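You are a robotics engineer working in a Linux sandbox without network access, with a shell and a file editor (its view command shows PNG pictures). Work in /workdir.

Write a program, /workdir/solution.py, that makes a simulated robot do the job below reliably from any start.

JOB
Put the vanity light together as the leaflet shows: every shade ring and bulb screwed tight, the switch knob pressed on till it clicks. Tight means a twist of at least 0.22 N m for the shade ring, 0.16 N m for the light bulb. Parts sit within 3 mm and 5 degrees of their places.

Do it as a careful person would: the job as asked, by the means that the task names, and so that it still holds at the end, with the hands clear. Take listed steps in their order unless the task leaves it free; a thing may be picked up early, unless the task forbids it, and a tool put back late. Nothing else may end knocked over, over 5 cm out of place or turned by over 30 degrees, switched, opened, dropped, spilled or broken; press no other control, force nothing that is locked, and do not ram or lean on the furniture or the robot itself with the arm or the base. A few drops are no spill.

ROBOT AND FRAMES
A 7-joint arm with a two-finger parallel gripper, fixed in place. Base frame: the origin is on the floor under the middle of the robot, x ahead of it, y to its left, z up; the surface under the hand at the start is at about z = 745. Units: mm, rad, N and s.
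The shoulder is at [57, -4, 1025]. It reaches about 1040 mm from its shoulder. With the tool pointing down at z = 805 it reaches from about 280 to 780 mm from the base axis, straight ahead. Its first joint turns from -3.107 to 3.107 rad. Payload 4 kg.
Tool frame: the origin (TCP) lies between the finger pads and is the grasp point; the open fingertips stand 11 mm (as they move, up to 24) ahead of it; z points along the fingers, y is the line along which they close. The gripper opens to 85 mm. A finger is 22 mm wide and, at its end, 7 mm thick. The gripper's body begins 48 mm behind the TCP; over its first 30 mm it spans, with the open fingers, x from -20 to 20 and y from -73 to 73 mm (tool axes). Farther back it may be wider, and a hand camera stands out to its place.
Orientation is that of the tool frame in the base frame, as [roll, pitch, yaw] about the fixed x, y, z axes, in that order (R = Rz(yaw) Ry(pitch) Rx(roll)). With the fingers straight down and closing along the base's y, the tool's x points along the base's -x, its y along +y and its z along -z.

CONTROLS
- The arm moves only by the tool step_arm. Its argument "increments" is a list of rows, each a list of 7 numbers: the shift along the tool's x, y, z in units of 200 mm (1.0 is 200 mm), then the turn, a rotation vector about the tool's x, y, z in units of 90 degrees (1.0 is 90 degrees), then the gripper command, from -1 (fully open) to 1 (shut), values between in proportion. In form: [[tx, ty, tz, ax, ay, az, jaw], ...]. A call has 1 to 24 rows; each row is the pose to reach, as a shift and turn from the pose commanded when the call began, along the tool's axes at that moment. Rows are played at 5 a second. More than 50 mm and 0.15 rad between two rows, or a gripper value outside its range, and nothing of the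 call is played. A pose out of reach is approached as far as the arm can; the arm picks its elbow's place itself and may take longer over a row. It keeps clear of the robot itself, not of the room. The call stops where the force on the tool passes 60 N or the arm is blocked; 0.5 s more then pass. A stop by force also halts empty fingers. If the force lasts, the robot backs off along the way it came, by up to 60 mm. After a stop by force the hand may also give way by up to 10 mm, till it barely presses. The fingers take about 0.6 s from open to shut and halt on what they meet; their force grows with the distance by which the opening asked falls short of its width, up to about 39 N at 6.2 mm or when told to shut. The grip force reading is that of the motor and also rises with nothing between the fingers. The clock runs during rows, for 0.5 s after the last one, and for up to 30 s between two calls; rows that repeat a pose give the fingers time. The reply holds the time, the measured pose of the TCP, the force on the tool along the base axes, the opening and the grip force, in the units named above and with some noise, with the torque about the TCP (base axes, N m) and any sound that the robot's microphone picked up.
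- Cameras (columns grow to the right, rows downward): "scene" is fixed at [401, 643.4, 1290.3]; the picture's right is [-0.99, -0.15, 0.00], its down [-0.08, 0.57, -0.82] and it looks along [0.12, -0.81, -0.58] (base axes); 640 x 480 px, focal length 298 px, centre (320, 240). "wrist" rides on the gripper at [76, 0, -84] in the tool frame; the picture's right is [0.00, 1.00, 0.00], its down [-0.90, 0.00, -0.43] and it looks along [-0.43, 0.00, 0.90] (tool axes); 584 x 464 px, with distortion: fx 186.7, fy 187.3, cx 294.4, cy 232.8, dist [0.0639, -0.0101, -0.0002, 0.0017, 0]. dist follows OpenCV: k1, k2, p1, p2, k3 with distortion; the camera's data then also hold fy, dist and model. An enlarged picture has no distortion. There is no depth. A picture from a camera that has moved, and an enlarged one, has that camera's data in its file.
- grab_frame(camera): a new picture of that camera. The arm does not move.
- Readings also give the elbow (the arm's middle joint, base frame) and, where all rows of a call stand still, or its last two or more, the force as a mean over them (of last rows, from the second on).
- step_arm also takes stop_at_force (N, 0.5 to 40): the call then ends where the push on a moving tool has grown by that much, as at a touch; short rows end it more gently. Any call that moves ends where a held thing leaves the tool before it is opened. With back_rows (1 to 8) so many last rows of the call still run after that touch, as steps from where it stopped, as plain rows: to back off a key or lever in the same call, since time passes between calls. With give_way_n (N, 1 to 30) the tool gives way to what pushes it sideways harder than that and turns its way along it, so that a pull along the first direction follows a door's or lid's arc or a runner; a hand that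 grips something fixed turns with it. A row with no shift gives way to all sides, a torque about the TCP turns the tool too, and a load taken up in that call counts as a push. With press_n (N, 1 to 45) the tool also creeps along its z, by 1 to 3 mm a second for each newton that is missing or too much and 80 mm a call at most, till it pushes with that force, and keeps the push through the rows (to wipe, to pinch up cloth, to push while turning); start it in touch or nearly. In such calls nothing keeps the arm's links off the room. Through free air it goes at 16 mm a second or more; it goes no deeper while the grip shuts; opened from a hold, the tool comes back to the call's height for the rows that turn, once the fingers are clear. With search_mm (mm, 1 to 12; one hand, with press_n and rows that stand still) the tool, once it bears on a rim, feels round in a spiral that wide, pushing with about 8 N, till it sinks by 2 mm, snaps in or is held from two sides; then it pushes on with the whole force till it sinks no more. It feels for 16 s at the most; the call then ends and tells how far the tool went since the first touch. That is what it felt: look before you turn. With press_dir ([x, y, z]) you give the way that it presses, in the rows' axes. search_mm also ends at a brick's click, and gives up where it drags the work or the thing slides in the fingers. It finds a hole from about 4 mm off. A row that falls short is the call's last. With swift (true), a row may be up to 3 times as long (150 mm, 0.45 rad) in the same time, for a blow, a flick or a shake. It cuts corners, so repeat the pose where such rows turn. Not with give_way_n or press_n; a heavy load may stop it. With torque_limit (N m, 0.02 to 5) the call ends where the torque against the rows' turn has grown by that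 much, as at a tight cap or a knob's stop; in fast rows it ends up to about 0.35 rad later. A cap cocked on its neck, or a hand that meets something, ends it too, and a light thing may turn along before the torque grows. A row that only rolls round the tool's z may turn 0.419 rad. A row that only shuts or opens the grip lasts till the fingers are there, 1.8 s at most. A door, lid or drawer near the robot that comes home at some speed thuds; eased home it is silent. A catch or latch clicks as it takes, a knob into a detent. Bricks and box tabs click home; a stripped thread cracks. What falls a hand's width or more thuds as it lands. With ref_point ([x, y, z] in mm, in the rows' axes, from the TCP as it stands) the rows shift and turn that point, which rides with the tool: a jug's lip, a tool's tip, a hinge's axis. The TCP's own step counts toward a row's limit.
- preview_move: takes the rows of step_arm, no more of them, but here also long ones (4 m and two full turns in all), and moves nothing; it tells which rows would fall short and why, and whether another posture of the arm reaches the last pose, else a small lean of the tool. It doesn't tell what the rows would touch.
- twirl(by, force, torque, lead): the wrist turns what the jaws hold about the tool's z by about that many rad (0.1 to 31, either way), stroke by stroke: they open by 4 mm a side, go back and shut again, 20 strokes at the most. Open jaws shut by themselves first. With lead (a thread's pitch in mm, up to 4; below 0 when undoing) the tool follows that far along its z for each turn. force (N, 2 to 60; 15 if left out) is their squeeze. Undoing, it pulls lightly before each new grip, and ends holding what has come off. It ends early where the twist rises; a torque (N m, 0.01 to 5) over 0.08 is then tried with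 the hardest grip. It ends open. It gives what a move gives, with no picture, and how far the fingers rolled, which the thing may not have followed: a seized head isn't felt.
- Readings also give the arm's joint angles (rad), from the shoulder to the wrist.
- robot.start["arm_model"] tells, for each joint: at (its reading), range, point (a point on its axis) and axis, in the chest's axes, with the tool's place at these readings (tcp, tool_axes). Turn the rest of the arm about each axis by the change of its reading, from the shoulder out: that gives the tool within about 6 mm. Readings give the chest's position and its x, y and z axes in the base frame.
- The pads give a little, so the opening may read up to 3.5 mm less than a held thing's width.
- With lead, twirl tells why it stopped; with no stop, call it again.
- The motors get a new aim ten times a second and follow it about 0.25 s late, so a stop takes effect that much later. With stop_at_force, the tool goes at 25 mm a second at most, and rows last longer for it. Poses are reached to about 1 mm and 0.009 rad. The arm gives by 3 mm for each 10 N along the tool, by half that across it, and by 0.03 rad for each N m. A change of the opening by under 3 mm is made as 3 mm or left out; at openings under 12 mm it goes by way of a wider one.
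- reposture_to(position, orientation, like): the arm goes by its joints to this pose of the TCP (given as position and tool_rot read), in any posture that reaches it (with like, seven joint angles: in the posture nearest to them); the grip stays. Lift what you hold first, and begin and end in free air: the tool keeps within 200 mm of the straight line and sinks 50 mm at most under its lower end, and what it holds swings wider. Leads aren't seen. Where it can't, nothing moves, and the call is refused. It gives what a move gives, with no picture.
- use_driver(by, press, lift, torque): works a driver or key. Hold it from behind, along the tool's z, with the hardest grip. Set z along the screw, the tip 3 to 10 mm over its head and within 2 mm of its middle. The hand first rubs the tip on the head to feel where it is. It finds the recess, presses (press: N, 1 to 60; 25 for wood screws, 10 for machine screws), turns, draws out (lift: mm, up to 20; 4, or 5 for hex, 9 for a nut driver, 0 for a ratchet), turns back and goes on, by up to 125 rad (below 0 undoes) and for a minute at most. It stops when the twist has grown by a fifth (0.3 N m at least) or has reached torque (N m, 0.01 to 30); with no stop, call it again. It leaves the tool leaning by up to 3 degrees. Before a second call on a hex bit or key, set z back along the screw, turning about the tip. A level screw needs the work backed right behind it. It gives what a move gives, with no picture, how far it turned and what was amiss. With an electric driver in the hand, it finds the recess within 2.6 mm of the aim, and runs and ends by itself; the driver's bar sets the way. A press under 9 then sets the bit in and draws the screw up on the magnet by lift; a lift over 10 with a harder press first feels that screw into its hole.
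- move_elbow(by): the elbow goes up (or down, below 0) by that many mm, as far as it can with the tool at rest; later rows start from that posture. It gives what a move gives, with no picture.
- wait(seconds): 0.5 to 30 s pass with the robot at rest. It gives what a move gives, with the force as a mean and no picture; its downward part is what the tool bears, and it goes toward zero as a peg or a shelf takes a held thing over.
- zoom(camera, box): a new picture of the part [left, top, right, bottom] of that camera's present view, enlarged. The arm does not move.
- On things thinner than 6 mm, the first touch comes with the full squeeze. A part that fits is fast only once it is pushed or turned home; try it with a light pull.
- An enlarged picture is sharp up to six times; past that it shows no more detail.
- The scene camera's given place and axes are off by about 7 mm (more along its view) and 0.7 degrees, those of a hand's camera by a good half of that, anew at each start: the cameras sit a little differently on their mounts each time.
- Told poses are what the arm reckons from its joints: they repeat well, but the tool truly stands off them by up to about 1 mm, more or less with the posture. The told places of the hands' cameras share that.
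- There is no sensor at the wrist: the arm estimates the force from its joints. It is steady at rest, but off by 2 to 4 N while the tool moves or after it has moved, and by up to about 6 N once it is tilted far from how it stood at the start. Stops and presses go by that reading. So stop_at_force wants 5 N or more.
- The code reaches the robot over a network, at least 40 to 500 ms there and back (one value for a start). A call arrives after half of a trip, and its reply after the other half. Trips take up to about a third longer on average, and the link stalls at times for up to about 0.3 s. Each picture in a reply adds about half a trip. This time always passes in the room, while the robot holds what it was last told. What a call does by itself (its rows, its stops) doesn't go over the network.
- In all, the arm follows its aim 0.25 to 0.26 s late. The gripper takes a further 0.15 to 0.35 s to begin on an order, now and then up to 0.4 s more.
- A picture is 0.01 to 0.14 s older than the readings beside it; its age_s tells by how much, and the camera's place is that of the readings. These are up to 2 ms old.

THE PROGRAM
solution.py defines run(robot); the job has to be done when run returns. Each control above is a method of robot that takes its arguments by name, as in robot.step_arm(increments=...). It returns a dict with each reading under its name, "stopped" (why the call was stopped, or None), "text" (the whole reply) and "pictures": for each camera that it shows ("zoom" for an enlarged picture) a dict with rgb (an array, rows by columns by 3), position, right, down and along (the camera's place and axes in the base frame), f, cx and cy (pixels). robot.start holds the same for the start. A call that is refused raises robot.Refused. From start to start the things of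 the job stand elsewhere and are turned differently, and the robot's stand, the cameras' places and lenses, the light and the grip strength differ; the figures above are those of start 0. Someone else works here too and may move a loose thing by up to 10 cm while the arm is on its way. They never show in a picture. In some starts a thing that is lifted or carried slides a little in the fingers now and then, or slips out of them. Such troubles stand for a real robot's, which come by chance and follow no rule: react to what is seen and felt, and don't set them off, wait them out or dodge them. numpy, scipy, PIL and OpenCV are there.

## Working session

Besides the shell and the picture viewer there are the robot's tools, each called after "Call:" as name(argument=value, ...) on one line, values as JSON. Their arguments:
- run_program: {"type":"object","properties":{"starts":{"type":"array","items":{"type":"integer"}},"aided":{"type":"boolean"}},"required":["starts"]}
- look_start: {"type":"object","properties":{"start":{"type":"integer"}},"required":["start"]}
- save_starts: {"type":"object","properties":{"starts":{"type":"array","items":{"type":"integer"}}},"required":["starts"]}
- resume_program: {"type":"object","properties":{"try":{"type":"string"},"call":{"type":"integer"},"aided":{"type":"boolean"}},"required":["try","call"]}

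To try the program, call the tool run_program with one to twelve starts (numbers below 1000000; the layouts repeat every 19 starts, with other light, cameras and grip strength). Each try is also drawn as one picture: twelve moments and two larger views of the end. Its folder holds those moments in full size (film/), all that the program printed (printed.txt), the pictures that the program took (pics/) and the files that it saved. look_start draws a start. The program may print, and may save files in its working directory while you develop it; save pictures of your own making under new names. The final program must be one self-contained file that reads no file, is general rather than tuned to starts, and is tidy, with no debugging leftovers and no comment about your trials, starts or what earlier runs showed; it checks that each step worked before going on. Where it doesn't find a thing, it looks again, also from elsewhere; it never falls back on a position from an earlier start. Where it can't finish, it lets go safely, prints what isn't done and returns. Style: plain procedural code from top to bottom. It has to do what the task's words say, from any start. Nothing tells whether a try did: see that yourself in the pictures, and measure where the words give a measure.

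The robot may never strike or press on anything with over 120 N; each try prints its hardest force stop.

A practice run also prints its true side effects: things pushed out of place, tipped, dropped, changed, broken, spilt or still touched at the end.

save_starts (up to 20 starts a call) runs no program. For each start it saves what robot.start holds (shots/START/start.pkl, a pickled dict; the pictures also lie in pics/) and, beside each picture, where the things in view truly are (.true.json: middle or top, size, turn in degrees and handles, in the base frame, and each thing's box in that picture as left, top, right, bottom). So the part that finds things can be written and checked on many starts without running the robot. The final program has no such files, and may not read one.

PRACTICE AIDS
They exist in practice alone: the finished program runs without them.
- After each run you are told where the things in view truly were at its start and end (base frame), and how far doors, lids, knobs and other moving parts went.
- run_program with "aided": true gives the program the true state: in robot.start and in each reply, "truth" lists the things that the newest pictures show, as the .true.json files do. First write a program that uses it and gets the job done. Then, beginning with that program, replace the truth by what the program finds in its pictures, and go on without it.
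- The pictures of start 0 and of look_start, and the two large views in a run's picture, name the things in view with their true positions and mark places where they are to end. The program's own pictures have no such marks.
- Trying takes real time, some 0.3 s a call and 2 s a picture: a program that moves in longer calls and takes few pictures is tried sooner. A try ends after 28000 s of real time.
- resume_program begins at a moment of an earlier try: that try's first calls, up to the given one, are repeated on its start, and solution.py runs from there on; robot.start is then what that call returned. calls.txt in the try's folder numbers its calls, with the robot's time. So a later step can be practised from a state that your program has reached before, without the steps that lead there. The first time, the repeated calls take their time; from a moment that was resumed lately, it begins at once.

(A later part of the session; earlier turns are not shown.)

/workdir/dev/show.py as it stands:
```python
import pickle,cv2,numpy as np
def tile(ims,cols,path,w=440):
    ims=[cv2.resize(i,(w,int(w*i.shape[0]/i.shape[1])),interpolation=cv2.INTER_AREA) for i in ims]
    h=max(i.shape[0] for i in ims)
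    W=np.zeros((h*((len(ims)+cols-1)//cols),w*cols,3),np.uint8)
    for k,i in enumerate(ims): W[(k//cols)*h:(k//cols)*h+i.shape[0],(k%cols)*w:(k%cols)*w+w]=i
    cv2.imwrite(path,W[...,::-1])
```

View /workdir/v/a.png

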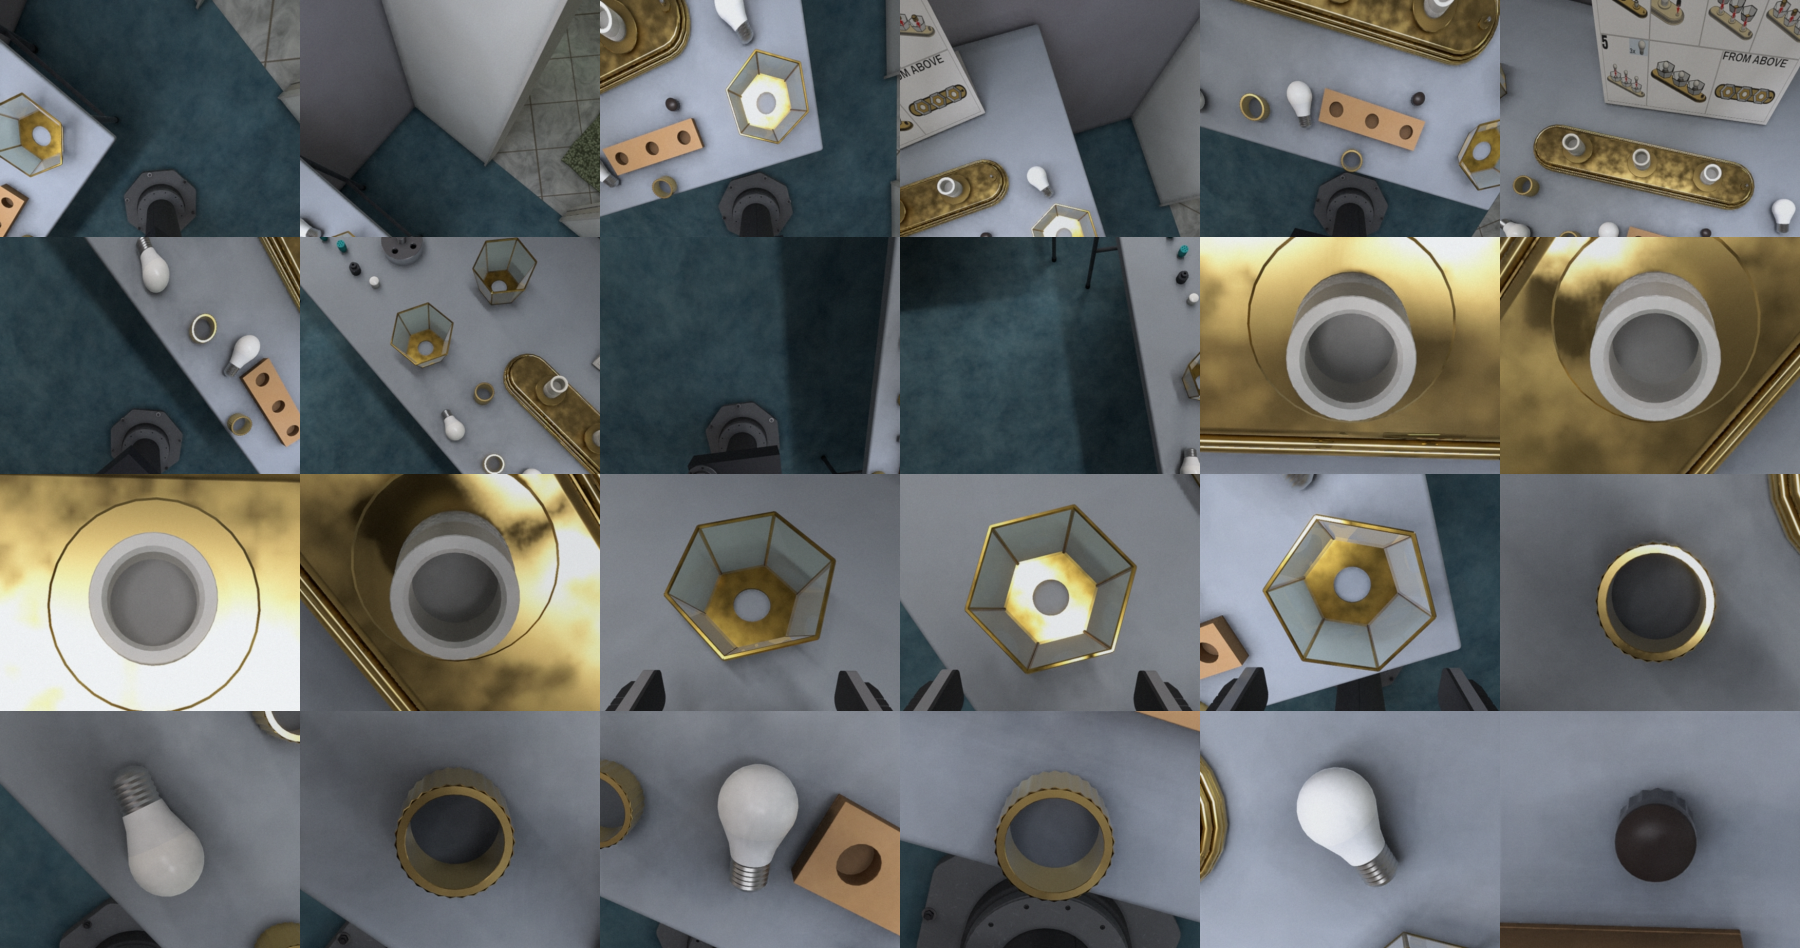

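```bash
cd /workdir && ls && ls dev runs && cat dev/base.py dev/h.py dev/e1.py
```

```text
dev
pics
runs
shots
solution.py
start0
tmp_list.py
v
dev:
base.py
e.npy
e1.py
g1.py
g2.py
g3.py
h.py
hand.py
kin.py
sheet.py
show.py
vis0.py

runs:
002_start2
003_start2
004_start2
005_start2
006_start3
007_start2
008_start2
009_start2
010_start2
011_start2
012_start2
013_start2
014_start2
015_start28
import time, pickle
import numpy as np
import cv2
from scipy.spatial.transform import Rotation as Rot

def rot_of(r): return Rot.from_euler('xyz', r['tool_rot']).as_matrix()
def down(yaw):
    """fingers down, tool x (camera side) pointing along the azimuth yaw"""
    c,s=np.cos(yaw),np.sin(yaw)
    x=np.array([c,s,0.]); z=np.array([0,0,-1.]); return np.column_stack([x,np.cross(z,x),z])
class A: pass
def init(robot):
    A.robot=robot; A.r=robot.start; A.p=np.array(robot.start['position'],float); A.R=rot_of(robot.start); A.jaw=1-2*min(85,robot.start['finger_gap'])/85
def brief(r):
    return ' '.join(f"{k}={r.get(k)}" for k in ('time_s','position','tool_rot','force','torque','finger_gap','finger_force','stopped'))
def sync(r):
    A.r=r; A.p=np.array(r['position'],float); A.R=rot_of(r)
def go(p,R=None,gap=None,step=45.,astep=0.14,hold=0,**kw):
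    p=np.array(p,float); R=A.R if R is None else R
    if gap is not None: A.jaw=1-2*gap/85
    p0,R0=A.p.copy(),A.R.copy()
    rv=Rot.from_matrix(R0.T@R).as_rotvec()
    n=max(1,int(np.ceil(max(np.linalg.norm(p-p0)/step,np.linalg.norm(rv)/astep))))
    poses=[(p0+(p-p0)*i/n,R0@Rot.from_rotvec(rv*i/n).as_matrix()) for i in range(1,n+1)]+[(p,R)]*hold
    while poses:
        ch,poses=poses[:24],poses[24:]
        rows=[list(A.R.T@(q-A.p)/200)+list(Rot.from_matrix(A.R.T@Q).as_rotvec()/(np.pi/2))+[A.jaw] for q,Q in ch]
        r=A.robot.step_arm(increments=[[float(v) for v in row] for row in rows],**kw)
        sync(r)
        if r['stopped']: print('STOP',r['stopped']); break
    return r
def grip(gap,n=1):
    A.jaw=1-2*gap/85
    r=A.robot.step_arm(increments=[[0,0,0,0,0,0,A.jaw]]*n); sync(r); return r
def extra(r):
    return ' | '.join(l for l in r['text'].split('\n') if l.split(':')[0] not in ('chest position','chest axes','elbow'))
def fk(q):
    m=A.robot.start['arm_model']; chest=np.array(A.robot.start['chest position'])
    R=np.eye(3); t=np.zeros(3); pts=[];axs=[]
    for a,p,d in zip(np.array(m['axis']),np.array(m['point']),np.array(q)-m['at']):
        pts.append(R@p+t+chest); axs.append(R@a)
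        Q=Rot.from_rotvec(a/np.linalg.norm(a)*d).as_matrix()
        t=R@(p-Q@p)+t; R=R@Q
    return R@m['tcp']+t+chest, R@np.array(m['tool_axes']).T, np.array(pts),np.array(axs)
def ik(p,R,q=None):
    if q is None: q=np.array([-np.arctan2(p[1],p[0]-60),0.6,0,1.2,0,1.2,0])
    q=np.array(q,float); W=np.array([1,1,0.02,1,1,1,1.])
    for i in range(100):
        pp,RR,pts,axs=fk(q)
        e=np.r_[(p-pp)/300,Rot.from_matrix(R@RR.T).as_rotvec()]
        if np.abs(e).max()<1e-4: break
        J=np.vstack([np.cross(axs,pp-pts).T/300,axs.T])*W
        d=W*(J.T@np.linalg.solve(J@J.T+1e-3*np.eye(6),e)); q+=d*min(1,0.4/np.abs(d).max())
    return q,np.abs(e).max()
def repost(p,R):
    q,e=ik(np.array(p,float),R); q[6]=(q[6]+np.pi)%(2*np.pi)-np.pi
    r=A.robot.reposture_to(position=[float(v) for v in p],orientation=[float(v) for v in Rot.from_matrix(R).as_euler('xyz')],like=[float(v) for v in q]); sync(r)
    print('repost',np.round(q,2),extra(r)); return r
def lookat(cam_pos,target,yaw=None):
    """tool pose so that camera at cam_pos looks at target"""
    a=np.array(target,float)-cam_pos; a/=np.linalg.norm(a)
    right=np.cross(a,[0,0,1.]); right/=np.linalg.norm(right)
    dn=np.cross(a,right)
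    C=np.column_stack([right,dn,a]); T=np.column_stack([[0,1,0],[-.9028,0,-.4301],[-.4301,0,.9028]])
    R=C@T.T
    return np.array(cam_pos)-R@np.array([76,0,-84.]),R
def project(pic,P):
    P=np.atleast_2d(np.array(P,float))-pic['position']
    x=P@pic['right']/(P@pic['along']); y=P@pic['down']/(P@pic['along'])
    if 'dist' in pic:
        k1,k2,p1,p2,k3=pic['dist']; r2=x*x+y*y; g=1+k1*r2+k2*r2*r2+k3*r2**3
        x,y=x*g+2*p1*x*y+p2*(r2+2*x*x), y*g+p1*(r2+2*y*y)+2*p2*x*y
    return np.column_stack([pic['cx']+pic['f']*x,pic['cy']+pic.get('fy',pic['f'])*y])
def wristcam():
    p=np.array(A.r['position']); R=rot_of(A.r)
    w=dict(A.robot.start['pictures']['wrist']); R0=rot_of(A.robot.start); p0=np.array(A.robot.start['position'])
    w['position']=p+R@R0.T@(w['position']-p0)
    for k in('right','down','along'): w[k]=R@R0.T@w[k]
    return w
def zoom_at(P,size,cam='wrist'):
    c=wristcam() if cam=='wrist' else A.robot.start['pictures']['scene']
    u,v=project(c,P)[0]; h=size/2*c['f']/((np.array(P)-c['position'])@c['along'])
    H,W=c['rgb'].shape[:2]; w=h*W/H
    box=[int(max(0,u-w)),int(max(0,v-h)),int(min(W,u+w)),int(min(H,v+h))]
    try: return A.robot.zoom(camera=cam,box=box)['pictures']['zoom']
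    except A.robot.Refused as e: print('refused',box,e)
def say(tag,r): print(tag,'::',' | '.join(l for l in r['text'].split('\n') if l.split(':')[0] not in ('chest position','chest axes','elbow','joint angles','stops so far','mean force',"joints allow a turn about the tool's z of")))
def at(p,R=None,gap=None):
    go(p,R,gap); return go(p,R,hold=1)
def truth(name):
    r=A.robot.grab_frame(camera='scene'); print([(t['centre'],t['yaw'],t['tilt']) for t in r.get('truth',[]) if t['name']==name])
def still(n=3,**kw):
    r=A.robot.step_arm(increments=[[0,0,0,0,0,0,A.jaw]]*n,**kw); sync(r); return r
D=np.array([.45,.8,0])

def resume(robot,n):
    r0=robot.start
    print(list(r0))
    A.robot=robot; r=robot.wait(seconds=0.5); sync(r); r['pictures']=robot.grab_frame(camera='wrist')['pictures']; r['arm_model']=r0.get('arm_model'); robot.start=r; A.jaw=1-2*min(85,r['finger_gap'])/85
def twirl(**kw):
    r=A.robot.twirl(**kw); sync(r); A.jaw=1-2*min(85,r['finger_gap'])/85; say('twirl',r); return r
def roll(a,n=1,hold=0,**kw):
    rows=[[0,0,0,0,0,a*i/n/(np.pi/2),A.jaw] for i in range(1,n+1)]; rows+=rows[-1:]*hold
    r=A.robot.step_arm(increments=rows,**kw); sync(r); return r
def tq(tag,r): print(tag,'yaw',r['tool_rot'][2],'q7',r['joint angles'][6],'z',r['position'][2],'tz',r['torque'][2],'F',r['force'],r.get('heard',''),(r['stopped'] or '')[:60])
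def run(robot):
    init(robot)
    T={}
    def note(r):
        for t in r.get('truth',[]): T[(t['name'],tuple(t['centre']))]=t
    note(robot.start)
    log={'survey':[],'calib':[],'close':[],'start':robot.start}
    def shot(box):
        r0=A.r; r=robot.zoom(camera='wrist',box=box); note(r); w=robot.wait(seconds=.5)
        return dict(r['pictures']['zoom'],p=A.p,R=A.R,p2=np.array(w['position']),R2=rot_of(w))
    def pose(az,rad,z,lean,tw=0):
        R=down(az)@Rot.from_rotvec([0,lean,0]).as_matrix()@Rot.from_rotvec([0,0,-tw]).as_matrix()
        return np.array([60+rad*np.cos(az),rad*np.sin(az),z]),R
    repost(*pose(np.radians(-50),380,1130,0))
    for az in (-50,-17,16,49,82):
        for rad,lean in ((380,0),(480,.52)):
            p,R=pose(np.radians(az),rad,1130,lean); r=go(p,R,hold=1)
            log['survey'].append(shot([146,20,438,252]))
    print(r['joint angles'])
    bar=[t for t in T.values() if t['name']=='lamp bar'][0]; a=np.radians(bar['yaw']); d=np.array([np.cos(a),np.sin(a),0]); c=np.r_[bar['centre'][:2],817.]
    def zbox(P,size):
        cm=wristcam(); u,v=project(cm,P)[0]; h=size/2*cm['f']/((np.array(P)-cm['position'])@cm['along']); w=h*584/464
        return [int(max(0,u-w)),int(max(0,v-h)),int(min(584,u+w)),int(min(464,v+h))]
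    s=c+160*d; az=np.arctan2(s[1],s[0]-60)
    go(*pose(az,450,1100,0))
    for tw,lean,h in ((0,0,100),(2.2,0,100),(0,.3,170),(-2.2,0,100)):
        R=down(az)@Rot.from_rotvec([0,lean,0]).as_matrix()@Rot.from_rotvec([0,0,-tw]).as_matrix()
        go(s-R@[20,0,h],R,hold=1); log['calib'].append(shot(zbox(s,70)))
    go(*pose(az,450,1050,0)); robot.move_elbow(by=200)
    for t in list(T.values()):
        if t['name'] in('leaflet','lamp bar','bulb holder'): continue
        P=np.array(t['centre']); az=np.arctan2(P[1],P[0]-60); rad=np.hypot(P[0]-60,P[1])
        if rad>1100: continue
        go(np.r_[A.p[:2],1040]); lean=np.clip((rad-600)/450,0,.8); p,R=pose(az,rad,770,lean); p=p-R[:,2]*150
        go(np.r_[p[:2],1040],R); go(p,R,hold=1)
        log['close'].append((t,shot(zbox(P,max(t['size'])*1.3+40))))
    log['truth']=list(T.values())
    pickle.dump(log,open('data.pkl','wb'))
    go(np.r_[A.p[:2],1040]); s=c-160*d; go(np.r_[s[:2]-[80,40],1000],down(.5)); go(np.r_[s[:2]-[40,20],920],down(.5))
    q=s+[0,0,40]
    r=robot.preview_move(increments=[[float(v) for v in A.R.T@(q+[0,0,dz]-A.p)/200]+[0,0,0,-1] for dz in (100,60,30,0,-30)]); print(q,{k:v for k,v in r.items() if k not in('truth','text')})
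```

```bash
cd /workdir && cat dev/vis0.py && cat tmp_list.py && python3 tmp_list.py | head -100 && nproc && free -g
```

```text
import numpy as np,cv2,pickle
from scipy.optimize import least_squares
from scipy.spatial.transform import Rotation as Rot
from show import tile
np.set_printoptions(precision=2,suppress=True,linewidth=150)
def cam(pic,e):
    C=np.column_stack([pic['right'],pic['down'],pic['along']])
    return pic['position']+C@e[:3], C@Rot.from_rotvec(e[3:]/200).as_matrix()
def proj(pic,P,e):
    o,C=cam(pic,e); Q=(P-o)@C
    return np.column_stack([pic['cx']+pic['f']*Q[:,0]/Q[:,2],pic['cy']+pic['f']*Q[:,1]/Q[:,2]])
def circle(c,r,n=72):
    a=np.arange(n)*2*np.pi/n; u=np.column_stack([np.cos(a),np.sin(a),0*a]); t=np.column_stack([-np.sin(a),np.cos(a),0*a])
    return c+r*u,t
def img(pic):
    if 'g' not in pic: pic['g']=cv2.GaussianBlur(np.sqrt(pic['rgb'].astype(np.float32)/255),(0,0),1.0)
    return pic['g']
def normals(pic,P,T,e):
    u=proj(pic,P,e); t=proj(pic,P+T*.1,e)-u; t/=np.linalg.norm(t,axis=1)[:,None]
    return u,np.column_stack([-t[:,1],t[:,0]])
def edges(pic,P,T,e,reach):
    u,n=normals(pic,P,T,e); s=np.arange(-reach-1,reach+1.01,.5)
    xy=(u[:,None]+n[:,None]*s[None,:,None]).astype(np.float32)
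    v=cv2.remap(img(pic),xy[...,0],xy[...,1],cv2.INTER_LINEAR,borderMode=cv2.BORDER_REPLICATE)
    g=np.linalg.norm(v[:,4:]-v[:,:-4],axis=2); k=g.argmax(1)
    ok=(k>0)&(k<g.shape[1]-1)&(g.max(1)>.015)
    i=np.arange(len(k)); k=np.clip(k,1,g.shape[1]-2); a,b,c=g[i,k-1],g[i,k],g[i,k+1]
    return u+n*(s[2:-2][k]+.25*(a-c)/np.minimum(a-2*b+c,-1e-9)*ok)[:,None],n,ok
def search(pic,P,T,e,rng):
    u,n=normals(pic,P,T,e); g=img(pic)
    gx=cv2.Sobel(g,-1,1,0)/8; gy=cv2.Sobel(g,-1,0,1)/8
    pad=rng+400; gx=np.pad(gx,((pad,pad),(pad,pad),(0,0)));gy=np.pad(gy,((pad,pad),(pad,pad),(0,0)))
    S=0
    for (x,y),(a,b) in zip(np.round(u).astype(int)+pad,n):
        sl=np.s_[y-rng:y+rng+1,x-rng:x+rng+1]
        m=np.linalg.norm(gx[sl]*a+gy[sl]*b,axis=2); S=S+m/(m+.02)
    k=np.unravel_index(S.argmax(),S.shape); return np.array([k[1]-rng,k[0]-rng]),S.max()/len(u)
def draw(pic,P,e):
    im=pic['rgb'].copy()
    for u in proj(pic,P,e): cv2.circle(im,tuple(int(round(v)) for v in u),1,(255,0,0),-1)
    return im
def cat(*a): return np.vstack([x[0] for x in a]),np.vstack([x[1] for x in a])
def fit(pics,model,x0,e,reaches=(12,8,5,3,3)):
    x=np.array(x0,float)
    for reach in reaches:
        obs=[edges(p,*model(x,p),e,reach) for p in pics]
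        f=lambda x: np.concatenate([((proj(p,model(x,p)[0],e)-q)*n).sum(1)[ok] for p,(q,n,ok) in zip(pics,obs)])
        s=least_squares(f,x,loss='cauchy',f_scale=max(1,reach/4)); x=s.x
    return x,np.median(np.abs(s.fun))
import json,pickle,numpy as np
for s in range(19):
    st=pickle.load(open(f'shots/{s}/start.pkl','rb'))
    print('== start',s,st['position'],st['tool_rot'],st['chest position'],'scene',st['pictures']['scene']['position'],st['pictures']['scene']['f'],st['pictures']['wrist']['f'],st['pictures']['wrist']['rgb'].shape)
    seen={}
    for c in ('scene','wrist'):
        for t in json.load(open(f'shots/{s}/pics/000_{c}.true.json'))['things']:
            seen[(t['name'],tuple(t['centre']))]=t
    for k in sorted(seen):
        t=seen[k]; print('   ',t['name'],t['centre'],t['size'],t['yaw'],t['tilt'],{a:b for a,b in t.items() if a not in('name','centre','size','yaw','tilt','box','foot_top_z')} or '', t['foot_top_z'])
== start 0 [380.1, -290.7, 1038.8] [-3.141, 0.0, -3.141] [-0.2, -0.1, 1024.7] scene [ 401.   643.4 1290.3] 297.8 186.7 (464, 584, 3)
    bulb holder [460.0, -210.0, 756.0] [210.0, 60.0, 22.0] -90.0 0  [745.0, 767.0]
    glass shade [432.0, -459.0, 775.0] [155.0, 134.0, 60.0] -116.0 0  [745.0, 805.0]
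    glass shade [473.0, 276.0, 775.0] [155.0, 134.0, 60.0] -100.0 0  [745.0, 805.0]
    glass shade [840.0, 290.0, 775.0] [155.0, 134.0, 60.0] -97.0 0  [745.0, 805.0]
    lamp bar [659.0, -98.0, 781.0] [569.0, 124.0, 72.0] -85.0 0  [745.0, 817.0]
    light bulb [400.0, -259.0, 765.0] [47.0, 47.0, 83.0] -26.0 79  [724.0, 805.0]
    light bulb [408.0, -48.0, 765.0] [47.0, 47.0, 83.0] 119.0 79  [728.0, 802.0]
    light bulb [589.0, -509.0, 765.0] [47.0, 47.0, 83.0] -137.0 79  [725.0, 805.0]
    shade ring [508.0, 99.0, 760.0] [47.0, 47.0, 30.0] 117.0 0  [745.0, 775.0]
    shade ring [510.0, -28.0, 760.0] [47.0, 47.0, 30.0] 11.0 0  [745.0, 775.0]
    shade ring [714.0, 250.0, 760.0] [47.0, 47.0, 30.0] 103.0 0  [745.0, 775.0]
    switch knob [654.0, -454.0, 756.0] [24.0, 24.0, 22.0] -162.0 0  [745.0, 767.0]
== start 1 [446.3, 310.1, 1058.8] [3.142, 0.0, 3.141] [-0.1, 0.1, 1024.6] scene [ 398.5 -494.9 1448.8] 304.3 186.7 (464, 584, 3)
    bulb holder [460.0, 140.0, 756.0] [210.0, 60.0, 22.0] -90.0 0  [745.0, 767.0]
    glass shade [475.0, 689.0, 775.0] [155.0, 134.0, 60.0] -117.0 0  [745.0, 805.0]
    glass shade [494.0, -131.0, 775.0] [155.0, 134.0, 60.0] -99.0 0  [745.0, 805.0]
    glass shade [801.0, 598.0, 775.0] [155.0, 134.0, 60.0] -160.0 0  [745.0, 805.0]
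    lamp bar [615.0, 270.0, 781.0] [569.0, 124.0, 72.0] -90.0 0  [745.0, 817.0]
    light bulb [380.0, 125.0, 765.0] [47.0, 47.0, 83.0] -174.0 79  [730.0, 799.0]
    light bulb [408.0, 63.0, 765.0] [47.0, 47.0, 83.0] 21.0 79  [727.0, 803.0]
    light bulb [413.0, 312.0, 765.0] [47.0, 47.0, 83.0] -27.0 79  [726.0, 804.0]
    shade ring [384.0, 231.0, 760.0] [47.0, 47.0, 30.0] 176.0 0  [745.0, 775.0]
    shade ring [480.0, 430.0, 760.0] [47.0, 47.0, 30.0] 82.0 0  [745.0, 775.0]
    shade ring [482.0, 345.0, 760.0] [47.0, 47.0, 30.0] 101.0 0  [745.0, 775.0]
    switch knob [728.0, -70.0, 756.0] [24.0, 24.0, 22.0] 129.0 0  [745.0, 767.0]
== start 2 [540.2, -52.1, 1002.0] [3.141, -0.001, 3.142] [-0.2, 0.1, 1025.0] scene [ 401.4  497.1 1287.5] 214.5 186.7 (464, 584, 3)
    bulb holder [460.0, 40.0, 756.0] [210.0, 60.0, 22.0] -90.0 0  [745.0, 767.0]
    glass shade [432.0, 493.0, 775.0] [155.0, 134.0, 60.0] 101.0 0  [745.0, 805.0]
    glass shade [453.0, -214.0, 775.0] [155.0, 134.0, 60.0] -88.0 0  [745.0, 805.0]
    glass shade [620.0, 589.0, 775.0] [155.0, 134.0, 60.0] -83.0 0  [745.0, 805.0]
    lamp bar [649.0, 172.0, 781.0] [569.0, 124.0, 72.0] -91.0 0  [745.0, 817.0]
    leaflet [891.0, 83.0, 878.0] [420.0, 193.0, 265.0] -93.0 0  [745.0, 1010.0]
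    light bulb [460.0, -35.0, 790.0] [47.0, 47.0, 83.0] -90.0 0  [749.0, 832.0]
    light bulb [541.0, 131.0, 765.0] [47.0, 47.0, 83.0] 28.0 79  [728.0, 802.0]
    light bulb [646.0, -199.0, 765.0] [47.0, 47.0, 83.0] 12.0 79  [725.0, 805.0]
    shade ring [386.0, -29.0, 760.0] [47.0, 47.0, 30.0] -23.0 0  [745.0, 775.0]
    shade ring [450.0, 251.0, 760.0] [47.0, 47.0, 30.0] 20.0 0  [745.0, 775.0]
    shade ring [476.0, 331.0, 760.0] [47.0, 47.0, 30.0] -94.0 0  [745.0, 775.0]
    switch knob [568.0, -179.0, 756.0] [24.0, 24.0, 22.0] -159.0 0  [745.0, 767.0]
== start 3 [419.3, 187.5, 1090.9] [-3.141, -0.002, 3.141] [-0.0, 0.0, 1024.7] scene [ 401.8 -493.9 1289.9] 293.5 186.7 (464, 584, 3)
    bulb holder [410.0, 40.0, 756.0] [210.0, 60.0, 22.0] -90.0 0  [745.0, 767.0]
    glass shade [493.0, 638.0, 775.0] [155.0, 134.0, 60.0] 76.0 0  [745.0, 805.0]
    glass shade [651.0, -217.0, 775.0] [155.0, 134.0, 60.0] -78.0 0  [745.0, 805.0]
    glass shade [718.0, 594.0, 775.0] [155.0, 134.0, 60.0] -17.0 0  [745.0, 805.0]
    lamp bar [576.0, 185.0, 781.0] [569.0, 124.0, 72.0] -89.0 0  [745.0, 817.0]
    leaflet [765.0, 220.0, 878.0] [420.0, 193.0, 265.0] -92.0 0  [745.0, 1010.0]
    light bulb [321.0, 31.0, 765.0] [47.0, 47.0, 83.0] 149.0 79  [725.0, 805.0]
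    light bulb [325.0, 142.0, 765.0] [47.0, 47.0, 83.0] 157.0 79  [725.0, 805.0]
    light bulb [391.0, -237.0, 765.0] [47.0, 47.0, 83.0] -70.0 79  [725.0, 805.0]
    shade ring [366.0, 489.0, 760.0] [47.0, 47.0, 30.0] 21.0 0  [745.0, 775.0]
    shade ring [445.0, 310.0, 760.0] [47.0, 47.0, 30.0] 129.0 0  [745.0, 775.0]
    shade ring [457.0, 231.0, 760.0] [47.0, 47.0, 30.0] -9.0 0  [745.0, 775.0]
    switch knob [692.0, -43.0, 756.0] [24.0, 24.0, 22.0] 59.0 0  [745.0, 767.0]
== start 4 [283.0, 416.2, 1036.1] [-3.14, -0.002, 3.14] [0.0, -0.1, 1024.9] scene [ 399.1 -494.8 1448.7] 288.9 186.7 (464, 584, 3)
    glass shade [508.0, -278.0, 775.0] [155.0, 134.0, 60.0] -94.0 0  [745.0, 805.0]
    glass shade [565.0, 620.0, 775.0] [155.0, 134.0, 60.0] 179.0 0  [745.0, 805.0]
    glass shade [751.0, 510.0, 775.0] [155.0, 134.0, 60.0] 86.0 0  [745.0, 805.0]
    lamp bar [627.0, 120.0, 781.0] [569.0, 124.0, 72.0] -98.0 0  [745.0, 817.0]
    light bulb [377.0, 102.0, 765.0] [47.0, 47.0, 83.0] -7.0 79  [728.0, 802.0]
    light bulb [400.0, -20.0, 765.0] [47.0, 47.0, 83.0] 6.0 79  [728.0, 801.0]
    light bulb [476.0, 14.0, 790.0] [47.0, 47.0, 83.0] -90.0 0  [749.0, 832.0]
    shade ring [397.0, 280.0, 760.0] [47.0, 47.0, 30.0] 37.0 0  [745.0, 775.0]
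    shade ring [411.0, 195.0, 760.0] [47.0, 47.0, 30.0] 27.0 0  [745.0, 775.0]
    shade ring [463.0, 354.0, 760.0] [47.0, 47.0, 30.0] 177.0 0  [745.0, 775.0]
    switch knob [752.0, -203.0, 756.0] [24.0, 24.0, 22.0] 23.0 0  [745.0, 767.0]
== start 5 [495.7, -222.7, 1032.8] [-3.14, 0.0, -3.138] [0.0, -0.0, 1024.9] scene [ 405.   647.  1449.3] 214.5 186.7 (464, 584, 3)
    bulb holder [484.0, 13.0, 756.0] [210.0, 60.0, 22.0] -95.0 0  [745.0, 767.0]
    glass shade [487.0, -257.0, 775.0] [155.0, 134.0, 60.0] -116.0 0  [745.0, 805.0]
    glass shade [542.0, 583.0, 775.0] [155.0, 134.0, 60.0] -86.0 0  [745.0, 805.0]
    glass shade [786.0, 576.0, 775.0] [155.0, 134.0, 60.0] -175.0 0  [745.0, 805.0]
    lamp bar [615.0, 170.0, 781.0] [569.0, 124.0, 72.0] -90.0 0  [745.0, 817.0]
    light bulb [388.0, -73.0, 765.0] [47.0, 47.0, 83.0] 178.0 79  [725.0, 805.0]
    light bulb [465.0, 193.0, 765.0] [47.0, 47.0, 83.0] -73.0 79  [725.0, 804.0]
    light bulb [484.0, 13.0, 790.0] [47.0, 47.0, 83.0] -95.0 0  [749.0, 832.0]
    shade ring [375.0, 47.0, 760.0] [47.0, 47.0, 30.0] -163.0 0  [745.0, 775.0]
    shade ring [376.0, 180.0, 760.0] [47.0, 47.0, 30.0] 113.0 0  [745.0, 775.0]
    shade ring [470.0, 323.0, 760.0] [47.0, 47.0, 30.0] 106.0 0  [745.0, 775.0]
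    switch knob [648.0, -182.0, 756.0] [24.0, 24.0, 22.0] -15.0 0  [745.0, 767.0]
== start 6 [421.8, 182.1, 1098.2] [-3.141, 0.0, 3.141] [-0.0, 0.1, 1024.8] scene [  55.9 -496.3 1290.8] 286.9 186.7 (464, 584, 3)
    bulb holder [510.0, 40.0, 756.0] [210.0, 60.0, 22.0] -90.0 0  [745.0, 767.0]
    glass shade [472.0, -208.0, 775.0] [155.0, 134.0, 60.0] 111.0 0  [745.0, 805.0]
    glass shade [483.0, 521.0, 775.0] [155.0, 134.0, 60.0] -88.0 0  [745.0, 805.0]
    glass shade [674.0, 622.0, 775.0] [155.0, 134.0, 60.0] -113.0 0  [745.0, 805.0]
    lamp bar [683.0, 186.0, 781.0] [569.0, 124.0, 72.0] -90.0 0  [745.0, 817.0]
    light bulb [438.0, 364.0, 765.0] [47.0, 47.0, 83.0] 160.0 79  [724.0, 805.0]
    light bulb [441.0, 92.0, 765.0] [47.0, 47.0, 83.0] 8.0 79  [725.0, 805.0]
    light bulb [711.0, -161.0, 765.0] [47.0, 47.0, 83.0] 112.0 79  [728.0, 802.0]
    shade ring [495.0, 191.0, 760.0] [47.0, 47.0, 30.0] -175.0 0  [745.0, 775.0]
    shade ring [524.0, 300.0, 760.0] [47.0, 47.0, 30.0] -81.0 0  [745.0, 775.0]
    shade ring [570.0, 382.0, 760.0] [47.0, 47.0, 30.0] -65.0 0  [745.0, 775.0]
    switch knob [577.0, -29.0, 756.0] [24.0, 24.0, 22.0] 96.0 0  [745.0, 767.0]
== start 7 [479.7, -113.7, 1071.7] [3.14, 0.0, -3.142] [-0.2, -0.1, 1024.7] scene [ 401.5  495.7 1448.2] 274.7 186.7 (464, 584, 3)
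    bulb holder [560.0, -10.0, 756.0] [210.0, 60.0, 22.0] -90.0 0  [745.0, 767.0]
    glass shade [561.0, 451.0, 775.0] [155.0, 134.0, 60.0] 95.0 0  [745.0, 805.0]
    glass shade [713.0, -271.0, 775.0] [155.0, 134.0, 60.0] 78.0 0  [745.0, 805.0]
    glass shade [781.0, 570.0, 775.0] [155.0, 134.0, 60.0] -150.0 0  [745.0, 805.0]
    lamp bar [715.0, 120.0, 781.0] [569.0, 124.0, 72.0] -90.0 0  [745.0, 817.0]
    light bulb [480.0, -97.0, 765.0] [47.0, 47.0, 83.0] -172.0 79  [725.0, 805.0]
    light bulb [597.0, 183.0, 765.0] [47.0, 47.0, 83.0] 19.0 79  [724.0, 805.0]
2
               total        used        free      shared  buff/cache   available
Mem:               3           0           3           0           0           3
Swap:              0           0           0
```

View /workdir/start0/pics/000_scene.png

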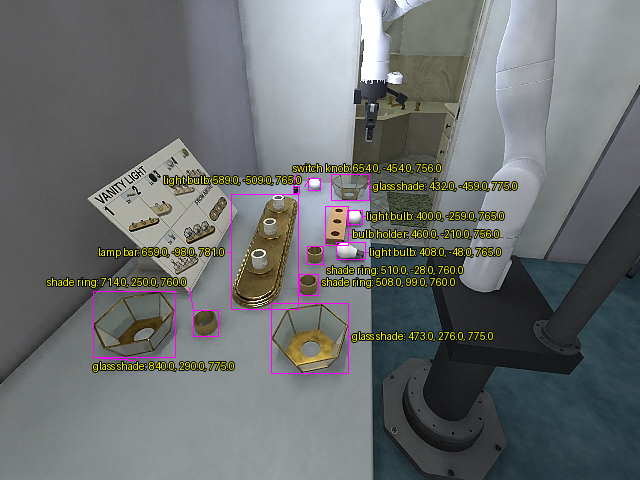

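```bash
cd /workdir && ls runs/015_start28 runs/015_start28/pics | head -60; cat dev/show.py; df -h . | tail -1; du -sh runs; python3 -c "import cv2,scipy,numpy;print(cv2.__version__,scipy.__version__,numpy.__version__)"; python3 --version
```

```text
runs/015_start28:
calls.txt
data.pkl
film
film.png
pics
printed.txt
solution.py

runs/015_start28/pics:
000_scene.json
000_scene.png
000_wrist.json
000_wrist.png
004_zoom.json
004_zoom.png
007_zoom.json
007_zoom.png
011_zoom.json
011_zoom.png
014_zoom.json
014_zoom.png
018_zoom.json
018_zoom.png
021_zoom.json
021_zoom.png
025_zoom.json
025_zoom.png
028_zoom.json
028_zoom.png
032_zoom.json
032_zoom.png
035_zoom.json
035_zoom.png
041_zoom.json
041_zoom.png
045_zoom.json
045_zoom.png
049_zoom.json
049_zoom.png
053_zoom.json
053_zoom.png
062_zoom.json
062_zoom.png
068_zoom.json
068_zoom.png
075_zoom.json
075_zoom.png
081_zoom.json
081_zoom.png
087_zoom.json
087_zoom.png
093_zoom.json
093_zoom.png
099_zoom.json
099_zoom.png
105_zoom.json
105_zoom.png
111_zoom.json
111_zoom.png
import pickle,cv2,numpy as np
def tile(ims,cols,path,w=440):
    ims=[cv2.resize(i,(w,int(w*i.shape[0]/i.shape[1])),interpolation=cv2.INTER_AREA) for i in ims]
    h=max(i.shape[0] for i in ims)
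    W=np.zeros((h*((len(ims)+cols-1)//cols),w*cols,3),np.uint8)
    for k,i in enumerate(ims): W[(k//cols)*h:(k//cols)*h+i.shape[0],(k%cols)*w:(k%cols)*w+w]=i
    cv2.imwrite(path,W[...,::-1])
/dev/vda        252G  1.6G   80G   2% /
181M	runs
4.12.0 1.16.1 2.3.5
Python 3.13.15
```

```bash
cd /workdir && sed -i 's/(480,.52)/(480,.65)/' dev/e1.py && cat dev/base.py dev/h.py dev/e1.py > solution.py
```

```text
(no output)
```

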